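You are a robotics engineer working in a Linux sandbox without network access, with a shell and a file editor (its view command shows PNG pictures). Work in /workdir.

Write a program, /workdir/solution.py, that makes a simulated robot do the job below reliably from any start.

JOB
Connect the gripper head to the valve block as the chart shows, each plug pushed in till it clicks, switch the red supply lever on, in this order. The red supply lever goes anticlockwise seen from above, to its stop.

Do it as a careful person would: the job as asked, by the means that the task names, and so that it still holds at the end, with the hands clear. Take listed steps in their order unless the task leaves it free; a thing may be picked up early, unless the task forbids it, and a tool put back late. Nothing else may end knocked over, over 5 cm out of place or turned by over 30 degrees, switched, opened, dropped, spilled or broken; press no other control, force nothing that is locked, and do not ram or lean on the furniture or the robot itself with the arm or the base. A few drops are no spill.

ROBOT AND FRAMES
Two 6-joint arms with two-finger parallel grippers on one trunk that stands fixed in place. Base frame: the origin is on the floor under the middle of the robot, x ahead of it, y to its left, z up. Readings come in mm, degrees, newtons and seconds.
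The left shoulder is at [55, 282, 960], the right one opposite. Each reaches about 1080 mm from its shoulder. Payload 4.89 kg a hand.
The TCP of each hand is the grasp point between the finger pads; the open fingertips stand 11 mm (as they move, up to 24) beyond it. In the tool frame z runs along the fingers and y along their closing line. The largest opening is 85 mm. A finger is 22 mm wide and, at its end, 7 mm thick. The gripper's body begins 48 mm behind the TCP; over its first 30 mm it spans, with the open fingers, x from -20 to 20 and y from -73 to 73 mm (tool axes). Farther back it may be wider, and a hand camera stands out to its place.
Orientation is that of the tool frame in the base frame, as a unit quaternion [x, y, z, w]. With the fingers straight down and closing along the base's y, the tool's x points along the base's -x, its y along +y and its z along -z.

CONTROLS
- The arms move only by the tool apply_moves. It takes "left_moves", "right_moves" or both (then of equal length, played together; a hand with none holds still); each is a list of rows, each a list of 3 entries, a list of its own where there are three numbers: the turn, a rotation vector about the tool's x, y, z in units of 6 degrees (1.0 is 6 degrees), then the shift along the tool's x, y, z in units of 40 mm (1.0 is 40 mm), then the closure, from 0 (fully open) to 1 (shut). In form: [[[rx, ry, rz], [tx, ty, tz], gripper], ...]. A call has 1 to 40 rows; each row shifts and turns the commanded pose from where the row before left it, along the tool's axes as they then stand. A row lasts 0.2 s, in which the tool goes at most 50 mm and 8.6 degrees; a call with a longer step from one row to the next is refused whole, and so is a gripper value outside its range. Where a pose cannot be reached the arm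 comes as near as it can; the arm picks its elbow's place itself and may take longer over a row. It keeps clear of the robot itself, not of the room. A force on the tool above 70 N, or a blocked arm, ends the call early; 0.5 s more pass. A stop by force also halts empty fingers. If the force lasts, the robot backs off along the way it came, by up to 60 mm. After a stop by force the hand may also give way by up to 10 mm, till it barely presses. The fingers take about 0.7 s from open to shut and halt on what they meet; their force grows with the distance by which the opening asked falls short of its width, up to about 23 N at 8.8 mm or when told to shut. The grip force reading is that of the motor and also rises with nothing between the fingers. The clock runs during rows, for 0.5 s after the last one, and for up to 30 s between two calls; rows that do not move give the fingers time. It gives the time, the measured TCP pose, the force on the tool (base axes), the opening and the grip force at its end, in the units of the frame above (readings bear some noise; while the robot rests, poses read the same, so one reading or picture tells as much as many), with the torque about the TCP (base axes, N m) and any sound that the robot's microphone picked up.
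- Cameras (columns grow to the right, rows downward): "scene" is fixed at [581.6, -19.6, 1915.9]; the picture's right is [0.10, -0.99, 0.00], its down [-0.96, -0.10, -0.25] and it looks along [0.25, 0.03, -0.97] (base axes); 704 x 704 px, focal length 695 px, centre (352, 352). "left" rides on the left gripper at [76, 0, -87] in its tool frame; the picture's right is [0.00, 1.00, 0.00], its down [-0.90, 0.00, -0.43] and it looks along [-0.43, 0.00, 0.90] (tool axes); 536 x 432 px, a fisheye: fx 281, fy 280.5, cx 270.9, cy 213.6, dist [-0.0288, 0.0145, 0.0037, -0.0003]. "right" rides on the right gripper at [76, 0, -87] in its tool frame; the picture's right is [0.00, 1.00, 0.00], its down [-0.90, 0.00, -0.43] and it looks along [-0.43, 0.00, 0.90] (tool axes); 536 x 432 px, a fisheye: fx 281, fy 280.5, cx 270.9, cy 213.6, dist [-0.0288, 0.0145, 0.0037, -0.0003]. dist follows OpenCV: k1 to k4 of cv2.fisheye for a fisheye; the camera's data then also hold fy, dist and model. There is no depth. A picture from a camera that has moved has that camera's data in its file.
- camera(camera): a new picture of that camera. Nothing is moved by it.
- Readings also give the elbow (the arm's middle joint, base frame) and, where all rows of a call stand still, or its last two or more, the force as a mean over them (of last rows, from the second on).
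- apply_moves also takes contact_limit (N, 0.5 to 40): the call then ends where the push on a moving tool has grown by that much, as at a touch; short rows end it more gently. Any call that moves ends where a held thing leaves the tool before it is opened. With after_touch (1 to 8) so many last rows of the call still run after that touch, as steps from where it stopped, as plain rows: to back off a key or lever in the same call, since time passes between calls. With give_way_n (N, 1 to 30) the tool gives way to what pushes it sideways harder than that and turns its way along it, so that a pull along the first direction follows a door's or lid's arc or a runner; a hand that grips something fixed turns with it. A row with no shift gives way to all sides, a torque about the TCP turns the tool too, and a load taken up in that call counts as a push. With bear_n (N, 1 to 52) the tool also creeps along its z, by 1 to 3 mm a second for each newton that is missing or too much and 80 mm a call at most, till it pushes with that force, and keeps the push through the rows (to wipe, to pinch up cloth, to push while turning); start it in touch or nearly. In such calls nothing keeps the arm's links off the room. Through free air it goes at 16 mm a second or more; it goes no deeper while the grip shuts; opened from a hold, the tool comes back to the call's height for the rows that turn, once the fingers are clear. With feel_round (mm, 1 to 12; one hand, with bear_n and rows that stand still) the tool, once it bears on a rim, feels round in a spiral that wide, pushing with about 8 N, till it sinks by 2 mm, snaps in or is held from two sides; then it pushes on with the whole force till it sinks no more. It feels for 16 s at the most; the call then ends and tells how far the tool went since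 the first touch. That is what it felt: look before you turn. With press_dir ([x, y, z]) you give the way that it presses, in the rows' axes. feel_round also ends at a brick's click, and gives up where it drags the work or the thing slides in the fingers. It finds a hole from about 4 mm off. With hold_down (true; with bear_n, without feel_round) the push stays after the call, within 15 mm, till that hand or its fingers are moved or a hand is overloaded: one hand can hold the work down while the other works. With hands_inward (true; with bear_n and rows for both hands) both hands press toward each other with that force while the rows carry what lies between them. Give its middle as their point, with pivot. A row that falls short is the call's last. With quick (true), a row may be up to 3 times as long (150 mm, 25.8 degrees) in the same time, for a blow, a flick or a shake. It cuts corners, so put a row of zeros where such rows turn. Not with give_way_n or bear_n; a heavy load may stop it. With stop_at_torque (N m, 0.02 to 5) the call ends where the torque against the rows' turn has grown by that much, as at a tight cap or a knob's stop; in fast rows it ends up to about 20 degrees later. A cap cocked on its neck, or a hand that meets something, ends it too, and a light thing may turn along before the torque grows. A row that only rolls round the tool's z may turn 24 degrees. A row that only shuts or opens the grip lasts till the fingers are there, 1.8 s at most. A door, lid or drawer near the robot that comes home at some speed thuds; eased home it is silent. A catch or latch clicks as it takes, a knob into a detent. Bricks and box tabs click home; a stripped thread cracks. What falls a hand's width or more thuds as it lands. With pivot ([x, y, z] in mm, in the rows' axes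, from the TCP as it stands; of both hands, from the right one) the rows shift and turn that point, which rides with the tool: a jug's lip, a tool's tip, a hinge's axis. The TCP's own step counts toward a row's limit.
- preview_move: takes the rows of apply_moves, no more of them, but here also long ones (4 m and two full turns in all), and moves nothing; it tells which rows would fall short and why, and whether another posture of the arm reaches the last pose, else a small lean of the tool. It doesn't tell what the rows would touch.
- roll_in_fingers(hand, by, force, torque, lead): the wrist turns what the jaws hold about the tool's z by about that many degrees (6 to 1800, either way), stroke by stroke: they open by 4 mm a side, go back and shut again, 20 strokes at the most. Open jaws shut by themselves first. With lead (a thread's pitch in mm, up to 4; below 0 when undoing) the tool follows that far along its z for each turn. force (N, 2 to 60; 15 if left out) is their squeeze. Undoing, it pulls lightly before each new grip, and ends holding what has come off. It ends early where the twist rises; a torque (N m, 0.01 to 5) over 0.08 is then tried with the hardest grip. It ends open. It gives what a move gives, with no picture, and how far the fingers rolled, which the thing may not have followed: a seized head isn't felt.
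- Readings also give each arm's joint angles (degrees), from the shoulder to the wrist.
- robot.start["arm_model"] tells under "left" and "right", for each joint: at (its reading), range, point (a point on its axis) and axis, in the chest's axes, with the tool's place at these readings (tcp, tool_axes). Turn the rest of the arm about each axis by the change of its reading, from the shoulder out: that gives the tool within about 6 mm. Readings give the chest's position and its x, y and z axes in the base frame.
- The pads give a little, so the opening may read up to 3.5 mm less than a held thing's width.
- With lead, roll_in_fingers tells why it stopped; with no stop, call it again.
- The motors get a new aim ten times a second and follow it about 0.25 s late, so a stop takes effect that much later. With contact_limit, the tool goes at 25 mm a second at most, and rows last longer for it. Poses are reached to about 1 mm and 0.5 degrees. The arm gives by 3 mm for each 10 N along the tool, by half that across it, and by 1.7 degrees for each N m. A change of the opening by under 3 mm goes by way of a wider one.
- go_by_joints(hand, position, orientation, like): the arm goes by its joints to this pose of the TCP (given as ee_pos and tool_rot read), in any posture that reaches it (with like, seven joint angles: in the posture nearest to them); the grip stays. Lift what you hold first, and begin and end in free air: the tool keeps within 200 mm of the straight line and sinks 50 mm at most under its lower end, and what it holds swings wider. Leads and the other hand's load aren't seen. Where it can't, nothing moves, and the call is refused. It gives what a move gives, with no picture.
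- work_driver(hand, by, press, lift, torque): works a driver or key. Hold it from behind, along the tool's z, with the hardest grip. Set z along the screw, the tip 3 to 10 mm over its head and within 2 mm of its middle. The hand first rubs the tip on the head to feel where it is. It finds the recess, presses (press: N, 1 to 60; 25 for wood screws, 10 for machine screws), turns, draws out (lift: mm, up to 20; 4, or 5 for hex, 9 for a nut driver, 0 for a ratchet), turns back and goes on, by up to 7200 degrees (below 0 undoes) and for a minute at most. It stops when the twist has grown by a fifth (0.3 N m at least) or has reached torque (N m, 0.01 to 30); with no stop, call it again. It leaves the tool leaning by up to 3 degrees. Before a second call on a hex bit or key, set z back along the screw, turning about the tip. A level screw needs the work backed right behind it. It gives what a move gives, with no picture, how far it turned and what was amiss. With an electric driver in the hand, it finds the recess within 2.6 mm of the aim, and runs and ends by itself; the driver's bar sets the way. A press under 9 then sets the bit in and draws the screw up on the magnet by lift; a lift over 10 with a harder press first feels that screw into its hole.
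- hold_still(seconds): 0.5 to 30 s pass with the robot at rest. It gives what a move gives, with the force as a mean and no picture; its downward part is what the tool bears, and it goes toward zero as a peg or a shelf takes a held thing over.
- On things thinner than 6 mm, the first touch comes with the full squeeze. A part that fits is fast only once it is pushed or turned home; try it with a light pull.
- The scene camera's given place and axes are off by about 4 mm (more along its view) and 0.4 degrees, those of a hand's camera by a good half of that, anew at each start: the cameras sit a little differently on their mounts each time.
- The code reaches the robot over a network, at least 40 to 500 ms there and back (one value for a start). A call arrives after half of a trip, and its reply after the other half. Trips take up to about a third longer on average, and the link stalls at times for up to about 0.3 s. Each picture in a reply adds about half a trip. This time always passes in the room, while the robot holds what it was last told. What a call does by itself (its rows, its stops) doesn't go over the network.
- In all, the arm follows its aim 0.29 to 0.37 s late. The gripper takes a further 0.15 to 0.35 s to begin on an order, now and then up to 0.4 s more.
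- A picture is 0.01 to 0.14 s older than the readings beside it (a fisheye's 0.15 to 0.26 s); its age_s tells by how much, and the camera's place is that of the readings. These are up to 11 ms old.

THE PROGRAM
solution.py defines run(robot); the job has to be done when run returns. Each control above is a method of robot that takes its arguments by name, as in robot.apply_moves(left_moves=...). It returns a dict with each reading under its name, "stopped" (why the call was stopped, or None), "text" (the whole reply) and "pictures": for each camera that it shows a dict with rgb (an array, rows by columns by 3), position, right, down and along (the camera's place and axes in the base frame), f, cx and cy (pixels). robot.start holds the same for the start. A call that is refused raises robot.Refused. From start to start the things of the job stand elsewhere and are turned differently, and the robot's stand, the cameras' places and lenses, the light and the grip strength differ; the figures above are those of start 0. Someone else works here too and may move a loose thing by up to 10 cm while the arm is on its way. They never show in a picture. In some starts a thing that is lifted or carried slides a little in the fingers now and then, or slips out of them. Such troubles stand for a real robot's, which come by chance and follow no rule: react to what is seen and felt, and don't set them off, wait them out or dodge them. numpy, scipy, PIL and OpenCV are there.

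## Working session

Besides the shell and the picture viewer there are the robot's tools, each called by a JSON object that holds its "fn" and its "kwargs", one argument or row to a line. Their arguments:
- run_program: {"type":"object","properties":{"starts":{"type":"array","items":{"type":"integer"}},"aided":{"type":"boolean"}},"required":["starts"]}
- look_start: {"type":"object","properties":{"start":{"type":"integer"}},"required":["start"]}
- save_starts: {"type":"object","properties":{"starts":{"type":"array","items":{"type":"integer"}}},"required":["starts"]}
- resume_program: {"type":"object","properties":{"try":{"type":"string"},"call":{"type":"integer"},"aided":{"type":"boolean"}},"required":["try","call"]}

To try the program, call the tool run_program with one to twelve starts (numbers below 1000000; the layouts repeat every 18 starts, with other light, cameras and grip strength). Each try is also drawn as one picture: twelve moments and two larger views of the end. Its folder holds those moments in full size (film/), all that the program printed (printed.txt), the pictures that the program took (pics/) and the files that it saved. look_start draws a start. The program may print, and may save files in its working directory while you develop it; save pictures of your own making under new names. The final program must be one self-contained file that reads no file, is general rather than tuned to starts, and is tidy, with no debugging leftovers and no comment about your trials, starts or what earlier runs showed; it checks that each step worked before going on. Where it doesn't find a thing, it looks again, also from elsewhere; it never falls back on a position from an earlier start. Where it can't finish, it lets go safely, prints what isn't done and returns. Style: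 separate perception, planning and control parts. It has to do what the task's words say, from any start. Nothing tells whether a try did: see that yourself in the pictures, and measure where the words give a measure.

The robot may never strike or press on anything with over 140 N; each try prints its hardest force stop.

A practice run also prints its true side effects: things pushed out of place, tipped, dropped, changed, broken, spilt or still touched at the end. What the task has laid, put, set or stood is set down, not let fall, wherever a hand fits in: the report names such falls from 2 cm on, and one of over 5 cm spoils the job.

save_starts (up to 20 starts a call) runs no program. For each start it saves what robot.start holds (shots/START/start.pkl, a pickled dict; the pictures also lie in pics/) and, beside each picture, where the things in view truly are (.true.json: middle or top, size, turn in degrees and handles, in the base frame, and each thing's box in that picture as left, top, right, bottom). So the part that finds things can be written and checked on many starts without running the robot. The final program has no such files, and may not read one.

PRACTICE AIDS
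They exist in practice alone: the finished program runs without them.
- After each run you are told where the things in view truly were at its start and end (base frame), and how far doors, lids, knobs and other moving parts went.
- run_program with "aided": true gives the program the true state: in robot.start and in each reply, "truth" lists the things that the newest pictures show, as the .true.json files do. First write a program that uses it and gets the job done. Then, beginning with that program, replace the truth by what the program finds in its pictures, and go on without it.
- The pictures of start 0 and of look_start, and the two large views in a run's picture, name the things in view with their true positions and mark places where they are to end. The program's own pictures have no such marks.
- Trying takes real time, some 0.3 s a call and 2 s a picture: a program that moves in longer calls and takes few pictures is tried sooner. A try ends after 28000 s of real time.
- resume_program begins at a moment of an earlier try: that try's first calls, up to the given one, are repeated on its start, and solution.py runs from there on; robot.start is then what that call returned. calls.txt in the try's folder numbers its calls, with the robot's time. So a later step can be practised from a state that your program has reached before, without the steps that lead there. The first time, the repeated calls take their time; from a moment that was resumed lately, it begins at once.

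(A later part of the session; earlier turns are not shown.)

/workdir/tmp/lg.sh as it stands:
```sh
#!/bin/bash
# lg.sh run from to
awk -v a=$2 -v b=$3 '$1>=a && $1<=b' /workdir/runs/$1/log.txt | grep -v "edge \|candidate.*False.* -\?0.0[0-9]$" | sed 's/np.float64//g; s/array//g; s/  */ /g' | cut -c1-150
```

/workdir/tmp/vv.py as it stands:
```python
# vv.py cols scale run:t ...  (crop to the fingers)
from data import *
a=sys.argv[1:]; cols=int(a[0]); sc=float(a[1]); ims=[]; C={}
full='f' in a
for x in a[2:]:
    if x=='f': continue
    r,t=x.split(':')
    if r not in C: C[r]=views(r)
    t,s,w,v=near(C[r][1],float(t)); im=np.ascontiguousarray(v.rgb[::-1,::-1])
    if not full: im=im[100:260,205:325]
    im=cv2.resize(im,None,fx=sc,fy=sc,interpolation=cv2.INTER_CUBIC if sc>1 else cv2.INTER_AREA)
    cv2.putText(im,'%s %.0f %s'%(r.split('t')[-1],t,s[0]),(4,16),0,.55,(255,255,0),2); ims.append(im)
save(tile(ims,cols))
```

View /workdir/runs/022_start36/film.png

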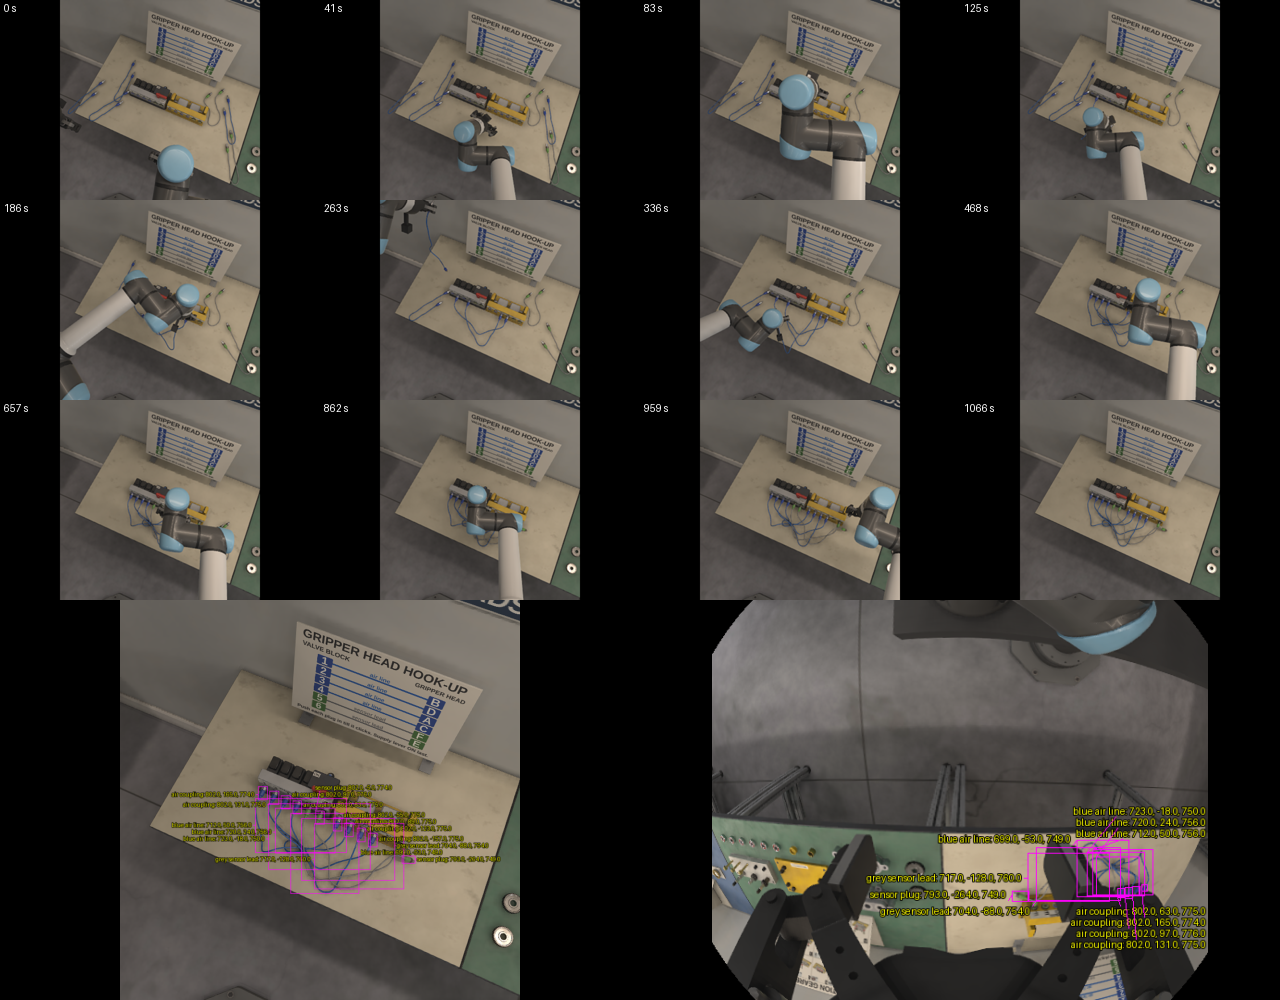

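```bash
cd /workdir; tmp/lg.sh 022_start36 560 920; cd tmp; python vv.py 3 0.8 f 022_start36:585 022_start36:590 022_start36:643 022_start36:665 022_start36:700 022_start36:735 022_start36:760 022_start36:790 022_start36:815 022_start36:840 022_start36:862 022_start36:887
```

```text
 562 gauge (([ 0.9, -1.2]), (-10.7), (0.005)) 13.6
 572 probe 0.0 0.0 tip [ 3.5 -0.4 0.2] [-0.9 1.1 -0.4] tilt 21
 575 further from 13.7 [-9.4 0.2 -2.5]
 576 pushed depth 15.7 [-10.3 1.1 -3.3] heard: snap
 580 Port F: the plug is home.
 591 DRAG right [ 17.3 -268.8 7. ] yaw 101 tilt 10 cost 0.6 to [-128. -372. 19.]
 600 above [-0.9 1. -2.4] [-0.4 0.2 -0.1]
 601 lowered [2.5 1.1 0.7] [-0.9 -0.4 2.8] None
 604 STOP stopped in row 3 (right hand): the force on the tool changed by as much as was asked; the commanded pose now l
 605 pinched 2.7 [0.1 0.2 0.5]
 637 LEAD 6 right [ 49.7 -328.7 7. ] yaw -17 tilt 10 twist -12 cost 2.3 Q [-105. -240. 7.] plugs 2
 641 hover (([ 0.3, -0.2, 0. ]), 0, (0.03)) (np.float32(3.4), -12.0)
 641 crowding 0.01
 644 above [ 0.6 -1.6 0.1] [-0.3 0.1 0.3]
 645 lowered [ 0. -0.9 0.3] [-0.1 -0.3 1.4] None
 651 shut 21.7 [0. 0.2 1.7]
 651 Trouble: the fingers shut to 22 mm, which is not a plug's width
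 660 LEAD 6 right [ 50.9 -334.9 7. ] yaw -26 tilt 10 twist 0 cost 2.0 Q [-105. -240. 7.] plugs 2
 664 hover (([ 0.6, -0.1, 0. ]), 0, (0.03)) (np.float32(2.9), 0.0)
 664 crowding 0.00
 666 above [ 0.6 -2.6 -0.1] [-0.1 -0.2 0.3]
 668 STOP stopped in row 5 (right hand): the force on the tool changed by as much as was asked; the commanded pose now l
 668 lowered [1.2 0.2 7.2] [0.5 0.9 2.3] stopped in row 5 (right hand): the force on the tool changed by as much as was asked; the commanded pose now 
 668 Trouble: the fingers met something above the table
 676 LEAD 6 right [ 52. -335. 7.] yaw -25 tilt 0 twist 0 cost 3.8 Q [-105. -240. 7.] plugs 2
 680 hover (([ 0.6, -0.5, 0. ]), 0, (0.03)) (np.float32(5.0), 0.0)
 680 crowding 0.01
 683 above [-3.1 -0.7 -1.4] [-0.4 -0.2 -0.4]
 684 STOP stopped in row 4 (right hand): the force on the tool changed by as much as was asked; the commanded pose now l
 684 lowered [1.5 0.8 7.4] [-0.3 0.2 1.9] stopped in row 4 (right hand): the force on the tool changed by as much as was asked; the commanded pose now
 684 Trouble: the fingers met something above the table
 694 LEAD 6 right [ 23.9 -305.9 7. ] yaw -38 tilt 10 twist 0 cost 5.6 Q [-105. -255. 7.] plugs 2
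 698 hover (([0.8, 0.8, 0. ]), 1, (0.03)) ((6.4), 0.0)
 698 crowding 0.28
 700 above [-2.1 -0.9 -0.7] [-0.6 -0.2 0.5]
 702 lowered [0.4 0.1 2.3] [-2.7 -1. 6.7] None
 707 shut 14.1 [-6.7 -4. 17.8]
 745 laid [-105. -255. 7.] (([29.5, 18.9, 0. ]), 180) 7.4
 771 laid [-135. 195. 7.] (([102.6, -79.7, 0. ]), -39) 19.8
 797 laid [-115. -210. 7.] (([29.8, 19.6, 0. ]), 103) 8.6
 820 laid [-105. -255. 7.] None None
 844 laid [ -95. -270. 7.] (([71.8, 31.1, 0. ]), 7) 8.1
 848 gauge (([ 2.4, -0.6]), (4.5), (0.005)) 13.7
 857 probe 0.0 0.0 tip [ 4. -0.2 -0.9] [-3.1 -1.3 -1.9] tilt 6
 859 pushed depth 13.3 [-10.2 -1.2 0.7] heard: snap
 864 Port 6: the plug is home.
 866 candidate [ -22.9 -225.9 7. ] 104 True [False] 1.99
 874 Trouble: the free end of the lead in port 6 can't be reached
 878 candidate [ -20.9 -227.5 7. ] 102 True [False] 1.99
 882 END E right [ -20.9 -227.5 7. ] yaw 102 tilt 10 twist -24 cost 9.3
 887 hover None None
 887 Trouble: the plug doesn't lie as it seemed to
 896 candidate [ -22.9 -224.8 7. ] 103 True [False] 2.00
 905 Trouble: the free end of the lead in port 6 can't be reached
 910 candidate [ -22.8 -228.6 7. ] 97 True [False] 2.00
 914 END E right [ -22.8 -228.6 7. ] yaw 97 tilt 10 twist -24 cost 9.0
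 919 hover (([ 3.2, -3.3, 0. ]), -203, (0.07)) None
 919 Trouble: the plug doesn't lie as it seemed to
```

View /workdir/tmp/z.png

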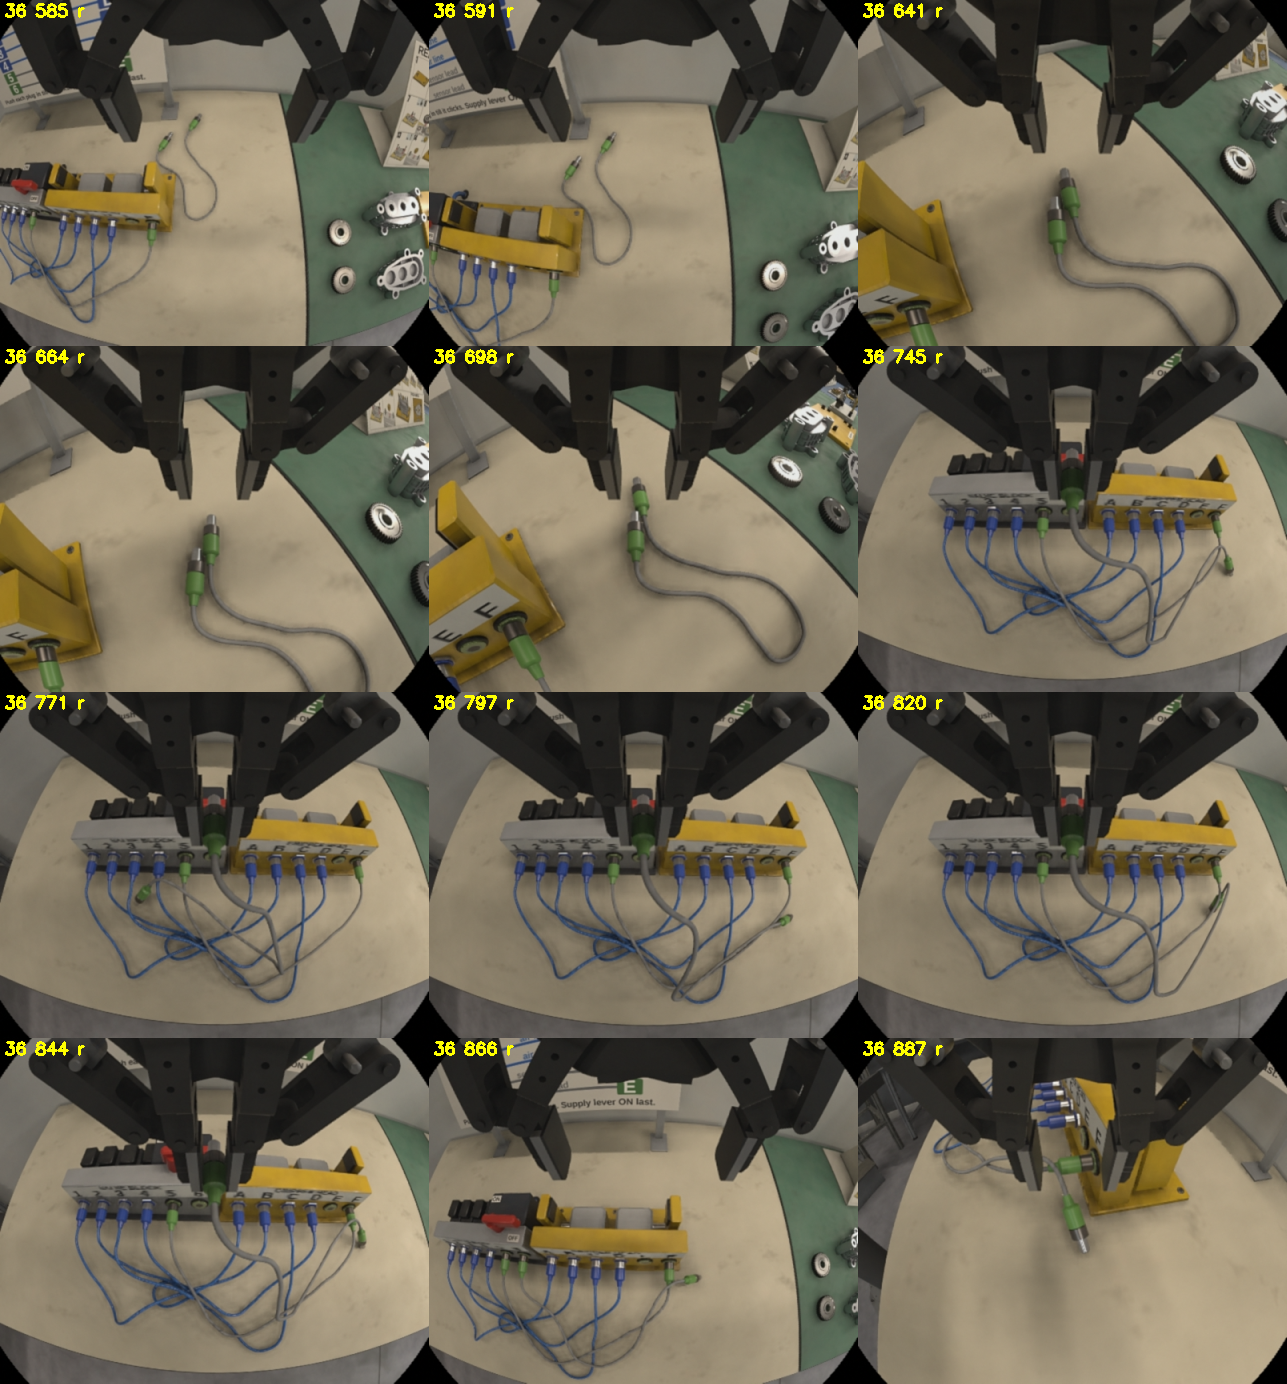

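```bash
cd /workdir; tmp/lg.sh 022_start42 195 230; tmp/lg.sh 022_start42 755 965; cd tmp; python vv.py 4 0.62 f 022_start42:85 022_start42:100 022_start42:210 022_start42:218 022_start42:598 022_start42:768 022_start42:812 022_start42:835 022_start42:858 022_start42:880 022_start42:905 022_start42:930; cp z.png z1.png
```

```text
 196 gauge (([ 1.2, -0.8]), (-2.2), (0.098)) 13.8
 204 probe 0.0 0.0 tip [ 4.6 0.1 -1.1] [-3.6 -3.3 -1.1] tilt 10
 207 pushed depth 12.7 [-15.5 0.8 2.8] heard: snap
 211 Port 5: the plug is home.
 214 STOP stopped in row 4 (left hand): the force on the tool passed its limit at 102 N (the readings are from after the
 214 Trouble: the left arm's move ended early: stopped in row 4 (left hand): the force on the tool passed its limit at 102 N (the readings are from af
 222 ended early: [ 779.5 286.4 1005.4] [783.7 286.3 989.3]
 222 Trouble: the left arm's move ended early: out of reach
 223 LEAD 2 left [ 86.2 367.9 7. ] yaw 11 tilt 10 twist 0 cost 0.0 Q [-105. -30. 7.] plugs 4
 225 hover (([-0.6, 0.5, 0. ]), -1, (0.03)) (np.float32(0.8), 0.0)
 225 crowding 0.00
 228 above [ 3.1 -0.4 -1.2] [-0.2 0.1 -0.3]
 229 lowered [ 0.2 -0.7 -1. ] [ 0.6 0.6 -0.5] None
 764 LEAD A right [ 84.7 -252.2 7. ] yaw 68 tilt 20 twist 0 cost 6.5 Q [ -65. -330. 7.] plugs 2
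 770 hover (([1. , 1.4, 0. ]), 2, (0.06)) (np.float32(8.8), 0.0)
 770 crowding 0.74
 773 above [ 0.3 0. -2.6] [-0.1 0.2 0. ]
 774 lowered [-1.7 1. 1.6] [ 0.5 0.6 -0.3] None
 777 shut 13.8 [-0.5 -0.5 0.6]
 816 laid [ -65. -330. 7.] None None
 839 laid [ -95. -285. 7.] None None
 864 laid [-105. -330. 7.] None None
 888 laid [-105. -210. 7.] None None
 913 laid [ -65. -315. 7.] None None
 919 gauge (([ 3.8, -1.2]), (3.3), (0.011)) 13.8
 926 probe 0.0 0.0 tip [3.1 0.2 0.4] [-2. 0.3 -0.8] tilt 17
 929 further from 13.7 [-9.4 -2.3 -0.7]
 930 pushed depth 15.6 [-13. -2.9 0. ] heard: snap
 935 Port A: the plug is home.
 940 candidate [-13.8 -39.5 7. ] -142 True [ True] 2.20
 962 Trouble: the free end of the lead in port A can't be reached
```

View /workdir/tmp/z1.png

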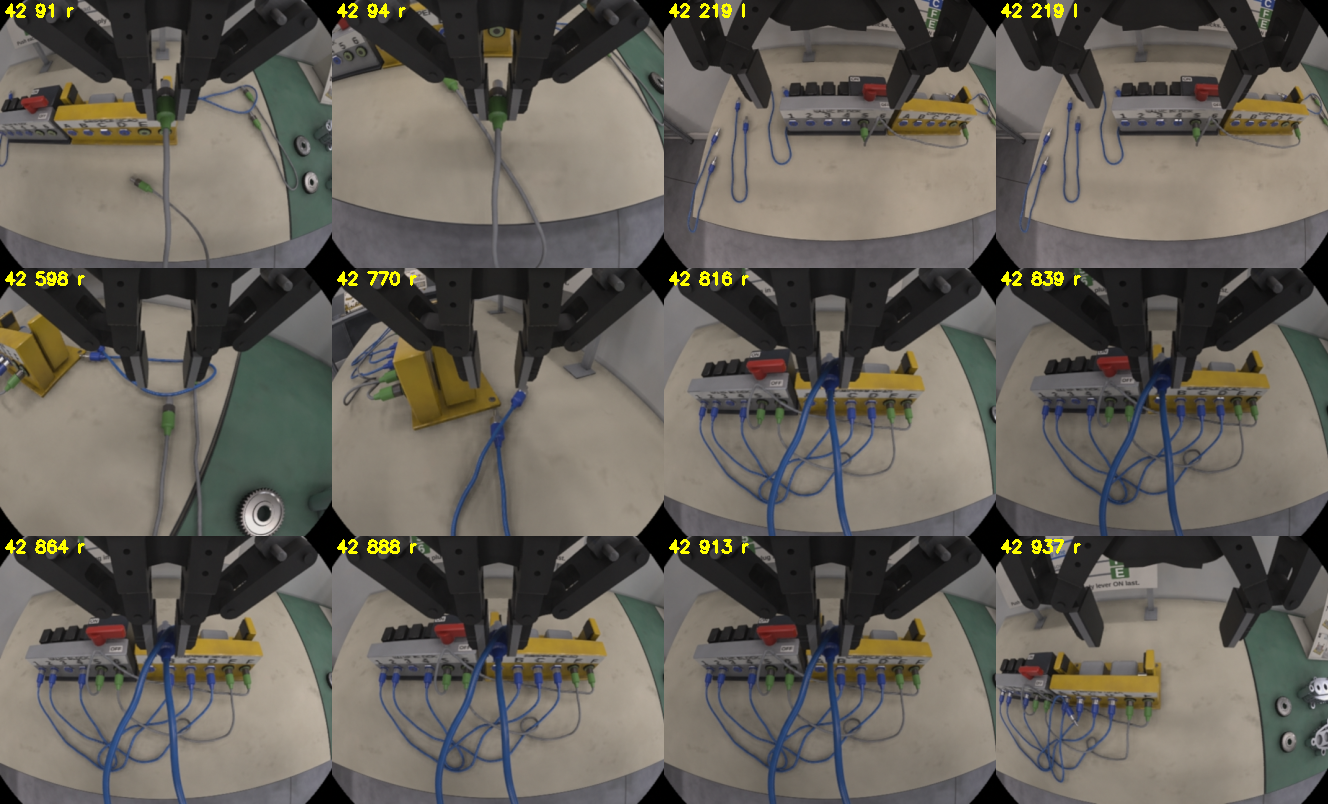

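```bash
cd /workdir; tmp/lg.sh 022_start42 100 196; tmp/sum.sh 022_start43 | cut -c1-220; cd tmp; python vv.py 4 0.62 f 022_start42:110 022_start42:120 022_start42:172 022_start42:179 022_start42:189 022_start42:192 022_start42:194 022_start42:219; cp z.png z1.png; ls ../runs/022_start42/film; grep -n "" ../runs/022_start42/calls.txt | awk -F: '$1>95 && $1<112' | cut -c1-200
```

```text
 101 STOP stopped in row 7 (right hand): the force on the tool changed by as much as was asked; the commanded pose now l
 101 probe 0.0 0.0 tip [ 0.6 -0.2 1.3] [-2.3 -0.8 0.2] tilt 10
 109 probe 0.0 -2.4 tip [ 3.6 -0.1 -1.3] [-2.3 -0.8 2. ] tilt 10
 112 pushed depth 13.2 [-13.4 0.2 3.9] heard: snap
 117 Port F: the plug is home.
 118 candidate [ -37. -129.6 7. ] 81 True [ True False False] 3.02
 122 DRAG right [ -89.6 -242.3 7. ] yaw 40 tilt 10 cost 0.9 to [-141. 160.9 19. ]
 131 above [ 0.4 -0.5 0.5] [-0.1 -0. 0.1]
 133 STOP stopped in row 5 (right hand): the force on the tool changed by as much as was asked; the commanded pose now l
 133 lowered [ 0.3 0.6 -0.6] [ 0.5 -0.2 -0.4] stopped in row 5 (right hand): the force on the tool changed by as much as was asked; the commanded pose
 134 STOP stopped in row 3 (right hand): the force on the tool changed by as much as was asked; the commanded pose now l
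 136 pinched 3.0 [ 0.6 -0.5 1.2]
 153 STOP stopped in row 38 (right hand): the force on the tool changed by as much as was asked; the commanded pose now 
 164 candidate [-110.5 -115.6 7. ] -10 True [False] 1.12
 172 candidate [-108.5 -116.3 7. ] -7 True [False] 1.12
 175 END 5 left [-110.5 -115.6 7. ] yaw -10 tilt 10 twist 0 cost 2.0
 180 hover (([0.6, 0. , 0. ]), -2, (0.03)) (np.float32(2.0), 0.0)
 180 crowding 0.05
 182 above [ 3.4 -0.3 -0.9] [-0.1 -0.1 -0.2]
 184 lowered [-2.5 0.2 1.2] [ 0.6 -1. 2.1] None
 186 shut 13.9 [-0.2 2.5 7.7]
 190 gauge (([ 1.3, -0.8]), (-2.7), (0.074)) 13.9
 192 gauge (([ 1.1, -0.6]), (-2.9), (0.154)) 13.9
 194 gauge (([ 1.3, -0.7]), (-2.4), (0.123)) 13.9
 196 gauge (([ 1.2, -0.8]), (-2.2), (0.098)) 13.8
== 022_start43
65 L2l (-61,246) t10 c2.0 cr0.05 lay71,-7,-67/10.0 lay29,38,-77/0.0 G(-0.1,-1.1,p-2.1) [2. 0. -0.9] P12.4/-15.7
161 EDl (-89,-71) t10 c0.1 G(-0.4,-1.0,p-1.2) [3.2 0.1 -0.8] P12.8/-9.8
199 LBl (100,324) t10 c0.1 lay0,-29,78/0.2 G(0.8,-0.9,p-1.5) [3.3 0.2 -0.6] P13.4/-12.5
258 E1l (-94,180) t10 c1.2 G(1.5,-0.8,p-8.6) [2.2 -0.1 0.6] P15.2/-10.9
298 LAl (80,286) t10 c0.0 lay-16,-39,75/0.3 G(-0.8,-0.8,p-0.7) [3.2 0.2 -0.6] P12.4/-15.3
358 E3l (-119,188) t10 c0.4 G(1.5,-1.0,p-1.2) [3.5 0.1 -0.9] P13.2/-14.
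403 L5r (149,-353) t10 c1.8 cr0.04 lay15,73,-68/4.6 lay-8,45,-68/0.0 G(1.0,-1.1,p-3.0) [4. 0. -1.6] P12.3/-10.2
483 EFr (-79,-198) t10 c0.4 G(0.6,-0.9,p-2.2) [3.6 0.2 -1.5] P13.7/-11.5
518 L6r (138,-390) t10 c0.2 layNoneNone lay-7,33,-62/2.3 G(1.5,-0.8,p-3.4) [3.6 0.1 -1.2] P13.6/-9.9
598 EEr (-125,-176) t10 c3.0 cr0.04 G(-0.1,-1.0,p-2.4) [3.2 0.1 -1.7] P12.8/-14.4
  * 684 DRAG right [ 86. -264.1 7. ] yaw 50 tilt 20 cost 2.0 to [-104.1 -372. 19. ]
  * 696 pinched 2.5 [0.3 0.2 0.5]
731 L4r (-20,-287) t20 c4.0 lay24,32,-133/7.9 lay25,32,-131/8.6 lay25,31,-132/8.4 lay25,32,-133/8.4 lay25,30,-127/8.5 G(0.9,-1.3,p-2.6) [2.5 -0.2 -0.7] P12.5/-16.9
889 ECr (-96,-154) t0 c5.7 cr0.04
  * 900 Trouble: the fingers met something above the table
912 ECr (-101,-147) t0 c8.9 cr0.11 G(-1.6,-0.8,p-22.8) [3.8 1.6 -1.1] + P12.4/-21.7 NOSNAP
  * 955 seen [0. 0. 0.] 12.417308485498268
  * 968 shoved -6.963375601358457 [ 0.6 0.1 -0.9]
  * 977 Trouble: port C is empty
  * 984 DRAG right [-150.8 -6.8 7. ] yaw 150 tilt 10 cost 7.0 to [-76.2 365. 19. ]
  * 1001 pinched 3.3 [0.1 1. 0.9]
  * 1040 DRAG left [ -52.3 -116.7 7. ] yaw -25 tilt 10 cost 3.5 to [-65.9 365. 19. ]
  * 1058 pinched 0.0 [-1.9 -0.1 0.7]
  * 1058 Trouble: the fingers missed the cable
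1071 ECl (-61,-72) t10 c15.4
  * 1076 Trouble: the plug doesn't lie as it seemed to
1085 ECr (-64,-67) t20 c13.3
  * 1096 Trouble: the plug doesn't lie as it seemed to
  * 1109 DRAG left [-120.4 20.7 7. ] yaw -44 tilt 10 cost 9.4 to [-64.8 365. 19. ]
  * 1132 pinched 3.0 [-0.7 -2.3 2.8]
  * 1162 DRAG left [ -75.8 -104. 7. ] yaw -75 tilt 10 cost 4.1 to [-62.4 365. 19. ]
  * 1180 pinched 3.7 [0. 0.4 0.7]
1191 ECl (-80,-72) t20 c12.3
  * 1197 Trouble: the plug doesn't lie as it seemed to
1206 ECr (-88,-50) t0 c12.2
  * 1218 Trouble: the plug doesn't lie as it seemed to
1228 ECr (-78,-63) t30 c16.5
  * 1234 Trouble: the plug doesn't lie as it seemed to
1241 ECr (-89,-50) t0 c16.9
  * 1249 Trouble: the plug doesn't lie as it seemed to
1259 ECr (-86,-50) t0 c19.4
  * 1266 Trouble: the plug doesn't lie as it seemed to
  * 1279 DRAG left [-126.5 81.5 7. ] yaw 43 tilt 10 cost 5.4 to [-59.6 365. 19. ]
  * 1303 pinched 2.3 [-1.5 2.6 6.4]
  * 1330 DRAG left [-88.1 178.4 7. ] yaw 53 tilt 20 cost 3.5 to [-55.6 365. 19. ]
  * 1344 pinched 2.4 [ 0.6 -0.2 0.6]
  * 1368 DRAG left [-100.3 175.4 7. ] yaw 68 tilt 10 cost 3.3 to [-56.4 365. 19. ]
  * 1381 pinched 2.0 [ 1.8 0.3 -0.3]
  * 1404 DRAG left [-144.5 63.1 7. ] yaw 100 tilt 10 cost 6.8 to [-59.8 365. 19. ]
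  * 1423 pinched 3.5 [-1.1 -0.8 3.1]
1444 ECl (-73,-49) t10 c25.2
  * 1449 Trouble: the plug doesn't lie as it seemed to
  * 1466 DRAG left [-118.8 108.4 7. ] yaw -111 tilt 10 cost 4.4 to [-60.5 365. 19. ]
  * 1490 pinched 2.8 [3.1 1.8 2.3]
1515 ECr (-85,-29) t0 c21.5
  * 1526 Trouble: the plug doesn't lie as it seemed to
1536 ECr (-75,-36) t20 c18.6
  * 1541 Trouble: the plug doesn't lie as it seemed to
  * 1558 DRAG left [-101.9 201.1 7. ] yaw 82 tilt 10 cost 1.1 to [-57.6 365. 19. ]
  * 1572 pinched 2.4 [ 1.1 0. -0.5]
  * 1585 STOP stopped in row 5 (left hand): the force on the tool passed its limit at 73 N (the readings are from after the
  * 1585 Trouble: the left arm's move ended early: stopped in row 5 (left hand): the force on the tool passed its limit at 73 N (the readings are from aft
  * 1591 STOP stopped in row 12 (left hand): the force on the tool passed its limit at 74 N (the readings are from after the
  * 1591 Trouble: the left arm's move ended early: stopped in row 12 (left hand): the force on the tool passed its limit at 74 N (the readings are from af
1594 ECl (-124,12) t20 c12.4
  * 1599 ended early: [729.4 40.8 846.3] [729.1 36.7 826.4]
  * 1599 Trouble: the left arm's move ended early: out of reach
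  * 1606 Not done: ports C are empty and the supply is off.
00_0s.png
01_41s.png
02_102s.png
03_153s.png
04_249s.png
05_355s.png
06_561s.png
07_773s.png
08_962s.png
09_1128s.png
10_1390s.png
11_1602s.png
96:96 203.8 s apply_moves
97:97 206.6 s apply_moves
98:98 207.6 s apply_moves
99:99 209.6 s apply_moves
100:100 211.1 s apply_moves
101:101 213.5 s apply_moves
102:102 215.8 s apply_moves
103:103 217.3 s apply_moves
104:104 218.7 s apply_moves
105:105 218.9 s camera
106:106 221.6 s apply_moves
107:107 222.6 s apply_moves
108:108 225.2 s apply_moves
109:109 225.4 s camera
110:110 227.8 s apply_moves
111:111 229.3 s apply_moves
```

View /workdir/tmp/z1.png

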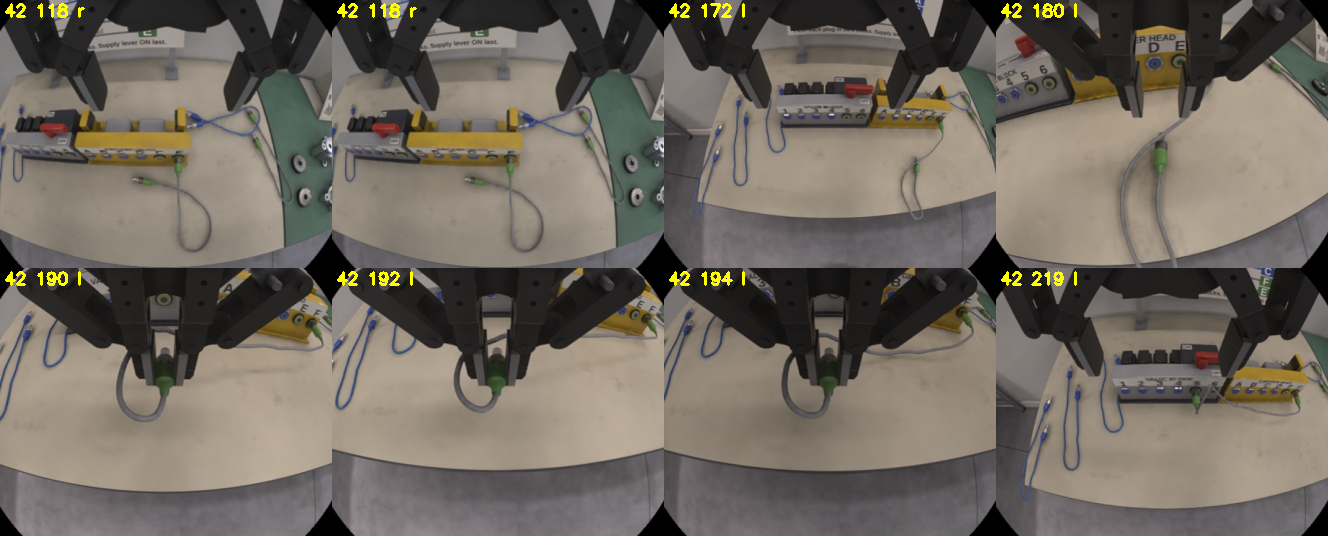

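```bash
cd /workdir; tmp/sum.sh 022_start53 | cut -c1-200 | head -50; tmp/sum.sh 022_start51 022_start40 | grep -v "^[0-9]* [LE].* G([^)]*) \[[^]]*\] \(+ \)\?P[0-9./-]*$" | cut -c1-200; tmp/lg.sh 022_start43 731 860 | grep -v above;  cd tmp; python vv.py 4 0.62 f 022_start43:680 022_start43:735 022_start43:775 022_start43:860 022_start43:893 022_start43:917 022_start43:932 022_start43:955; cp z.png z1.png
```

```text
== 022_start53
56 LCr (-103,-179) t10 c0.5 lay2,29,-69/0.4 G(0.7,1.3,p0.9) [2.7 0.3 -1.] P13.1/-14.3
112 E4r (-96,-268) t10 c0.5 G(-0.0,0.8,p-1.2) [2.7 -0.1 -0.5] P12.4/-14.2
156 L2r (-49,168) t20 c1.9 cr0.30 lay4,23,-87/0.4 G(1.5,0.9,p-0.7) [3.4 0.3 0.5] P13.5/-11.7
235 EDr (-105,-118) t10 c0.1 G(1.5,0.7,p-1.5) [3.5 -0. -0.5] P13.2/-11.7
273 L5r (61,-394) t10 c0.2 lay7,73,-65/4.0 lay-14,46,-75/0.2 G(0.1,0.7,p-2.7) [3.4 0.2 -1.2] P12.9/-11.2
354 EFr (-114,-198) t10 c0.8 G(1.1,0.6,p-0.1) [3.5 -0.1 -1.1] P14.0/-10.4
399 LBr (-68,313) t10 c0.2 lay12,51,-69/2.0 G(0.6,0.6,p-1.7) [3.6 -0. -0.7] P12.6/-12.9
468 E1r (-72,-255) t10 c1.2 G(0.9,0.7,p-2.1) [3.5 0.2 -0.8] P12.8/-12.3
536 LAl (223,283) t40 c6.9 lay58,-81,39/None lay72,-45,41/None layNoneNone lay10,-27,64/0.7 G(1.8,1.0,p6.6) [3.2 0.3 -0.6] P13.1/-11.2
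669 E3l (-114,145) t10 c3.2 cr0.14 G(1.6,0.7,p3.2) [2.8 -0.2 -1.4] P14.2/-8.6
  * 758 DRAG right [ -0.6 -262. 7. ] yaw 131 tilt 20 cost 1.3 to [-141. -372. 19.]
  * 771 pinched 2.0 [-0.9 -0.6 -0.7]
804 L6r (24,-299) t0 c0.7 lay43,17,27/5.7 lay73,-90,88/None layNoneNone layNoneNone lay78,-61,137/None G(-0.1,0.9,p-1.9) [3.3 0.4 -1.2] P13.0/-10.7
  * 994 DRAG left [-136.3 119.8 7. ] yaw 175 tilt 10 cost 1.2 to [-141. 356.9 19. ]
  * 1010 pinched 2.5 [ 0.4 0.3 -0.3]
  * 1040 DRAG right [-162.9 124.8 7. ] yaw 150 tilt 10 cost 1.2 to [-136.3 365. 19. ]
  * 1059 pinched 2.9 [ 0.5 0.4 -0.3]
  * 1118 DRAG left [-191.8 -4.7 7. ] yaw -162 tilt 10 cost 0.0 to [-90. 147.3 19. ]
  * 1132 pinched 2.5 [ 0.1 0.3 -0.1]
  * 1186 Trouble: the free end of the lead in port 6 can't be reached
  * 1224 DRAG right [-100.5 -185.8 7. ] yaw 140 tilt 10 cost 0.6 to [-90. 192.8 19. ]
  * 1245 pinched 0.0 [ 3.5 -0.1 5.2]
  * 1245 Trouble: the fingers missed the cable
  * 1296 DRAG right [ -82.7 -181.1 7. ] yaw -27 tilt 20 cost 2.8 to [-90. 186. 19.]
  * 1312 pinched 1.9 [-1. 0.6 0.7]
  * 1365 DRAG right [ -94.5 -174.1 7. ] yaw -26 tilt 0 cost 4.3 to [-90. 183.2 19. ]
  * 1381 pinched 2.1 [-0.7 0.1 0.2]
  * 1434 DRAG right [-109.5 -161.4 7. ] yaw -30 tilt 10 cost 2.3 to [-90. 178. 19.]
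  * 1450 pinched 2.0 [-0.6 0. 0.5]
  * 1504 DRAG left [-105.9 -170. 7. ] yaw -38 tilt 20 cost 5.8 to [-90. 183. 19.]
  * 1515 pinched 3.1 [1.1 0.4 1.4]
  * 1566 DRAG right [-114.6 -165.2 7. ] yaw -29 tilt 10 cost 6.7 to [-90. 182. 19.]
  * 1582 pinched 2.5 [0.3 0.5 0.5]
  * 1635 DRAG right [-122.2 -162.6 7. ] yaw -34 tilt 0 cost 5.7 to [-90. 182.5 19. ]
  * 1655 pinched 0.5 [1.7 0.8 2. ]
  * 1655 Trouble: the fingers missed the cable
  * 1702 Trouble: the free end of the lead in port 6 can't be reached
  * 1740 DRAG right [ -97.6 -174.1 7. ] yaw -32 tilt 10 cost 0.7 to [-90. 183.9 19. ]
  * 1756 pinched 1.8 [ 0.3 0.2 -0.4]
  * 1808 DRAG right [ -92.1 -176. 7. ] yaw -35 tilt 0 cost 2.7 to [-90. 184.1 19. ]
  * 1824 pinched 1.9 [0. 0.6 0.3]
  * 1877 DRAG right [-101. -172.7 7. ] yaw -34 tilt 20 cost 4.3 to [-90. 183.6 19. ]
  * 1894 pinched 1.8 [-0.4 0.3 0.3]
  * 1948 DRAG left [-87.1 -0.5 7. ] yaw 20 tilt 10 cost 11.9 to [-90. 76.4 19. ]
  * 1966 pinched 3.7 [-1.7 2. 5. ]
  * 2014 DRAG left [-72.3 -3.7 7. ] yaw 22 tilt 20 cost 12.6 to [-90. 69.9 19. ]
  * 2032 pinched 3.6 [ 1.3 -1.8 2.3]
  * 2078 DRAG right [ -87.3 -184.6 7. ] yaw -45 tilt 10 cost 6.7 to [-90. 189.4 19. ]
  * 2096 pinched 3.1 [ 2.5 -0.5 3.7]
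== 022_start40
139 LDr (73,-298) t10 c0.4 cr0.05
  * 151 Trouble: the plug has slipped out of the fingers
430 LCl (39,358) t10 c0.2
  * 444 STOP stopped in row 7 (left hand): the held thing left the tool; the commanded pose is now the measured one
  * 444 Trouble: the left arm's move ended early: stopped in row 7 (left hand): the held thing left the tool; the commanded pose is now the measured one
== 022_start51
125 E5r (-107,-85) t10 c0.0 G(0.6,-0.7,p-4.3) [1.9 0.7 -0.1] [4.6 0.2 -1.7] P13.7/-18.1
249 EEr (-120,-163) t10 c1.7 cr0.07
  * 265 Trouble: the right arm's move ended early: stopped in row 7 (right hand): the force on the tool changed by as much as was asked; the commanded pos
284 EEr (-120,-164) t0 c3.5
  * 289 Trouble: the plug doesn't lie as it seemed to
298 EEr (-120,-164) t20 c5.4
  * 302 Trouble: the plug doesn't lie as it seemed to
  * 318 DRAG left [-151.6 -122.4 7. ] yaw 127 tilt 10 cost 2.0 to [-102.6 217. 19. ]
  * 336 pinched 3.4 [0.3 1.3 0.5]
362 EEr (-137,-157) t10 c7.7
  * 372 Trouble: the plug doesn't lie as it seemed to
 731 LEAD 4 right [ -19.6 -286.9 7. ] yaw 122 tilt 20 twist 12 cost 4.0 Q [-115. -210. 7.] plugs 2
 741 hover (([-0. , 1.5, 0. ]), 0, (0.03)) (np.float32(2.9), 12.0)
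 741 crowding 0.00
 746 lowered [ 0. -1. -0.7] [0.3 0.5 1.7] None
 748 shut 13.5 [-0.1 -0.7 2.7]
 774 laid [-115. -210. 7.] (([24.8, 32. , 0. ]), -133) 7.9
 797 laid [-115. -210. 7.] (([25.8, 32.2, 0. ]), -131) 8.6
 820 laid [-115. -210. 7.] (([25.5, 31.8, 0. ]), -132) 8.4
 843 laid [-115. -210. 7.] (([25.4, 32. , 0. ]), -133) 8.4
```

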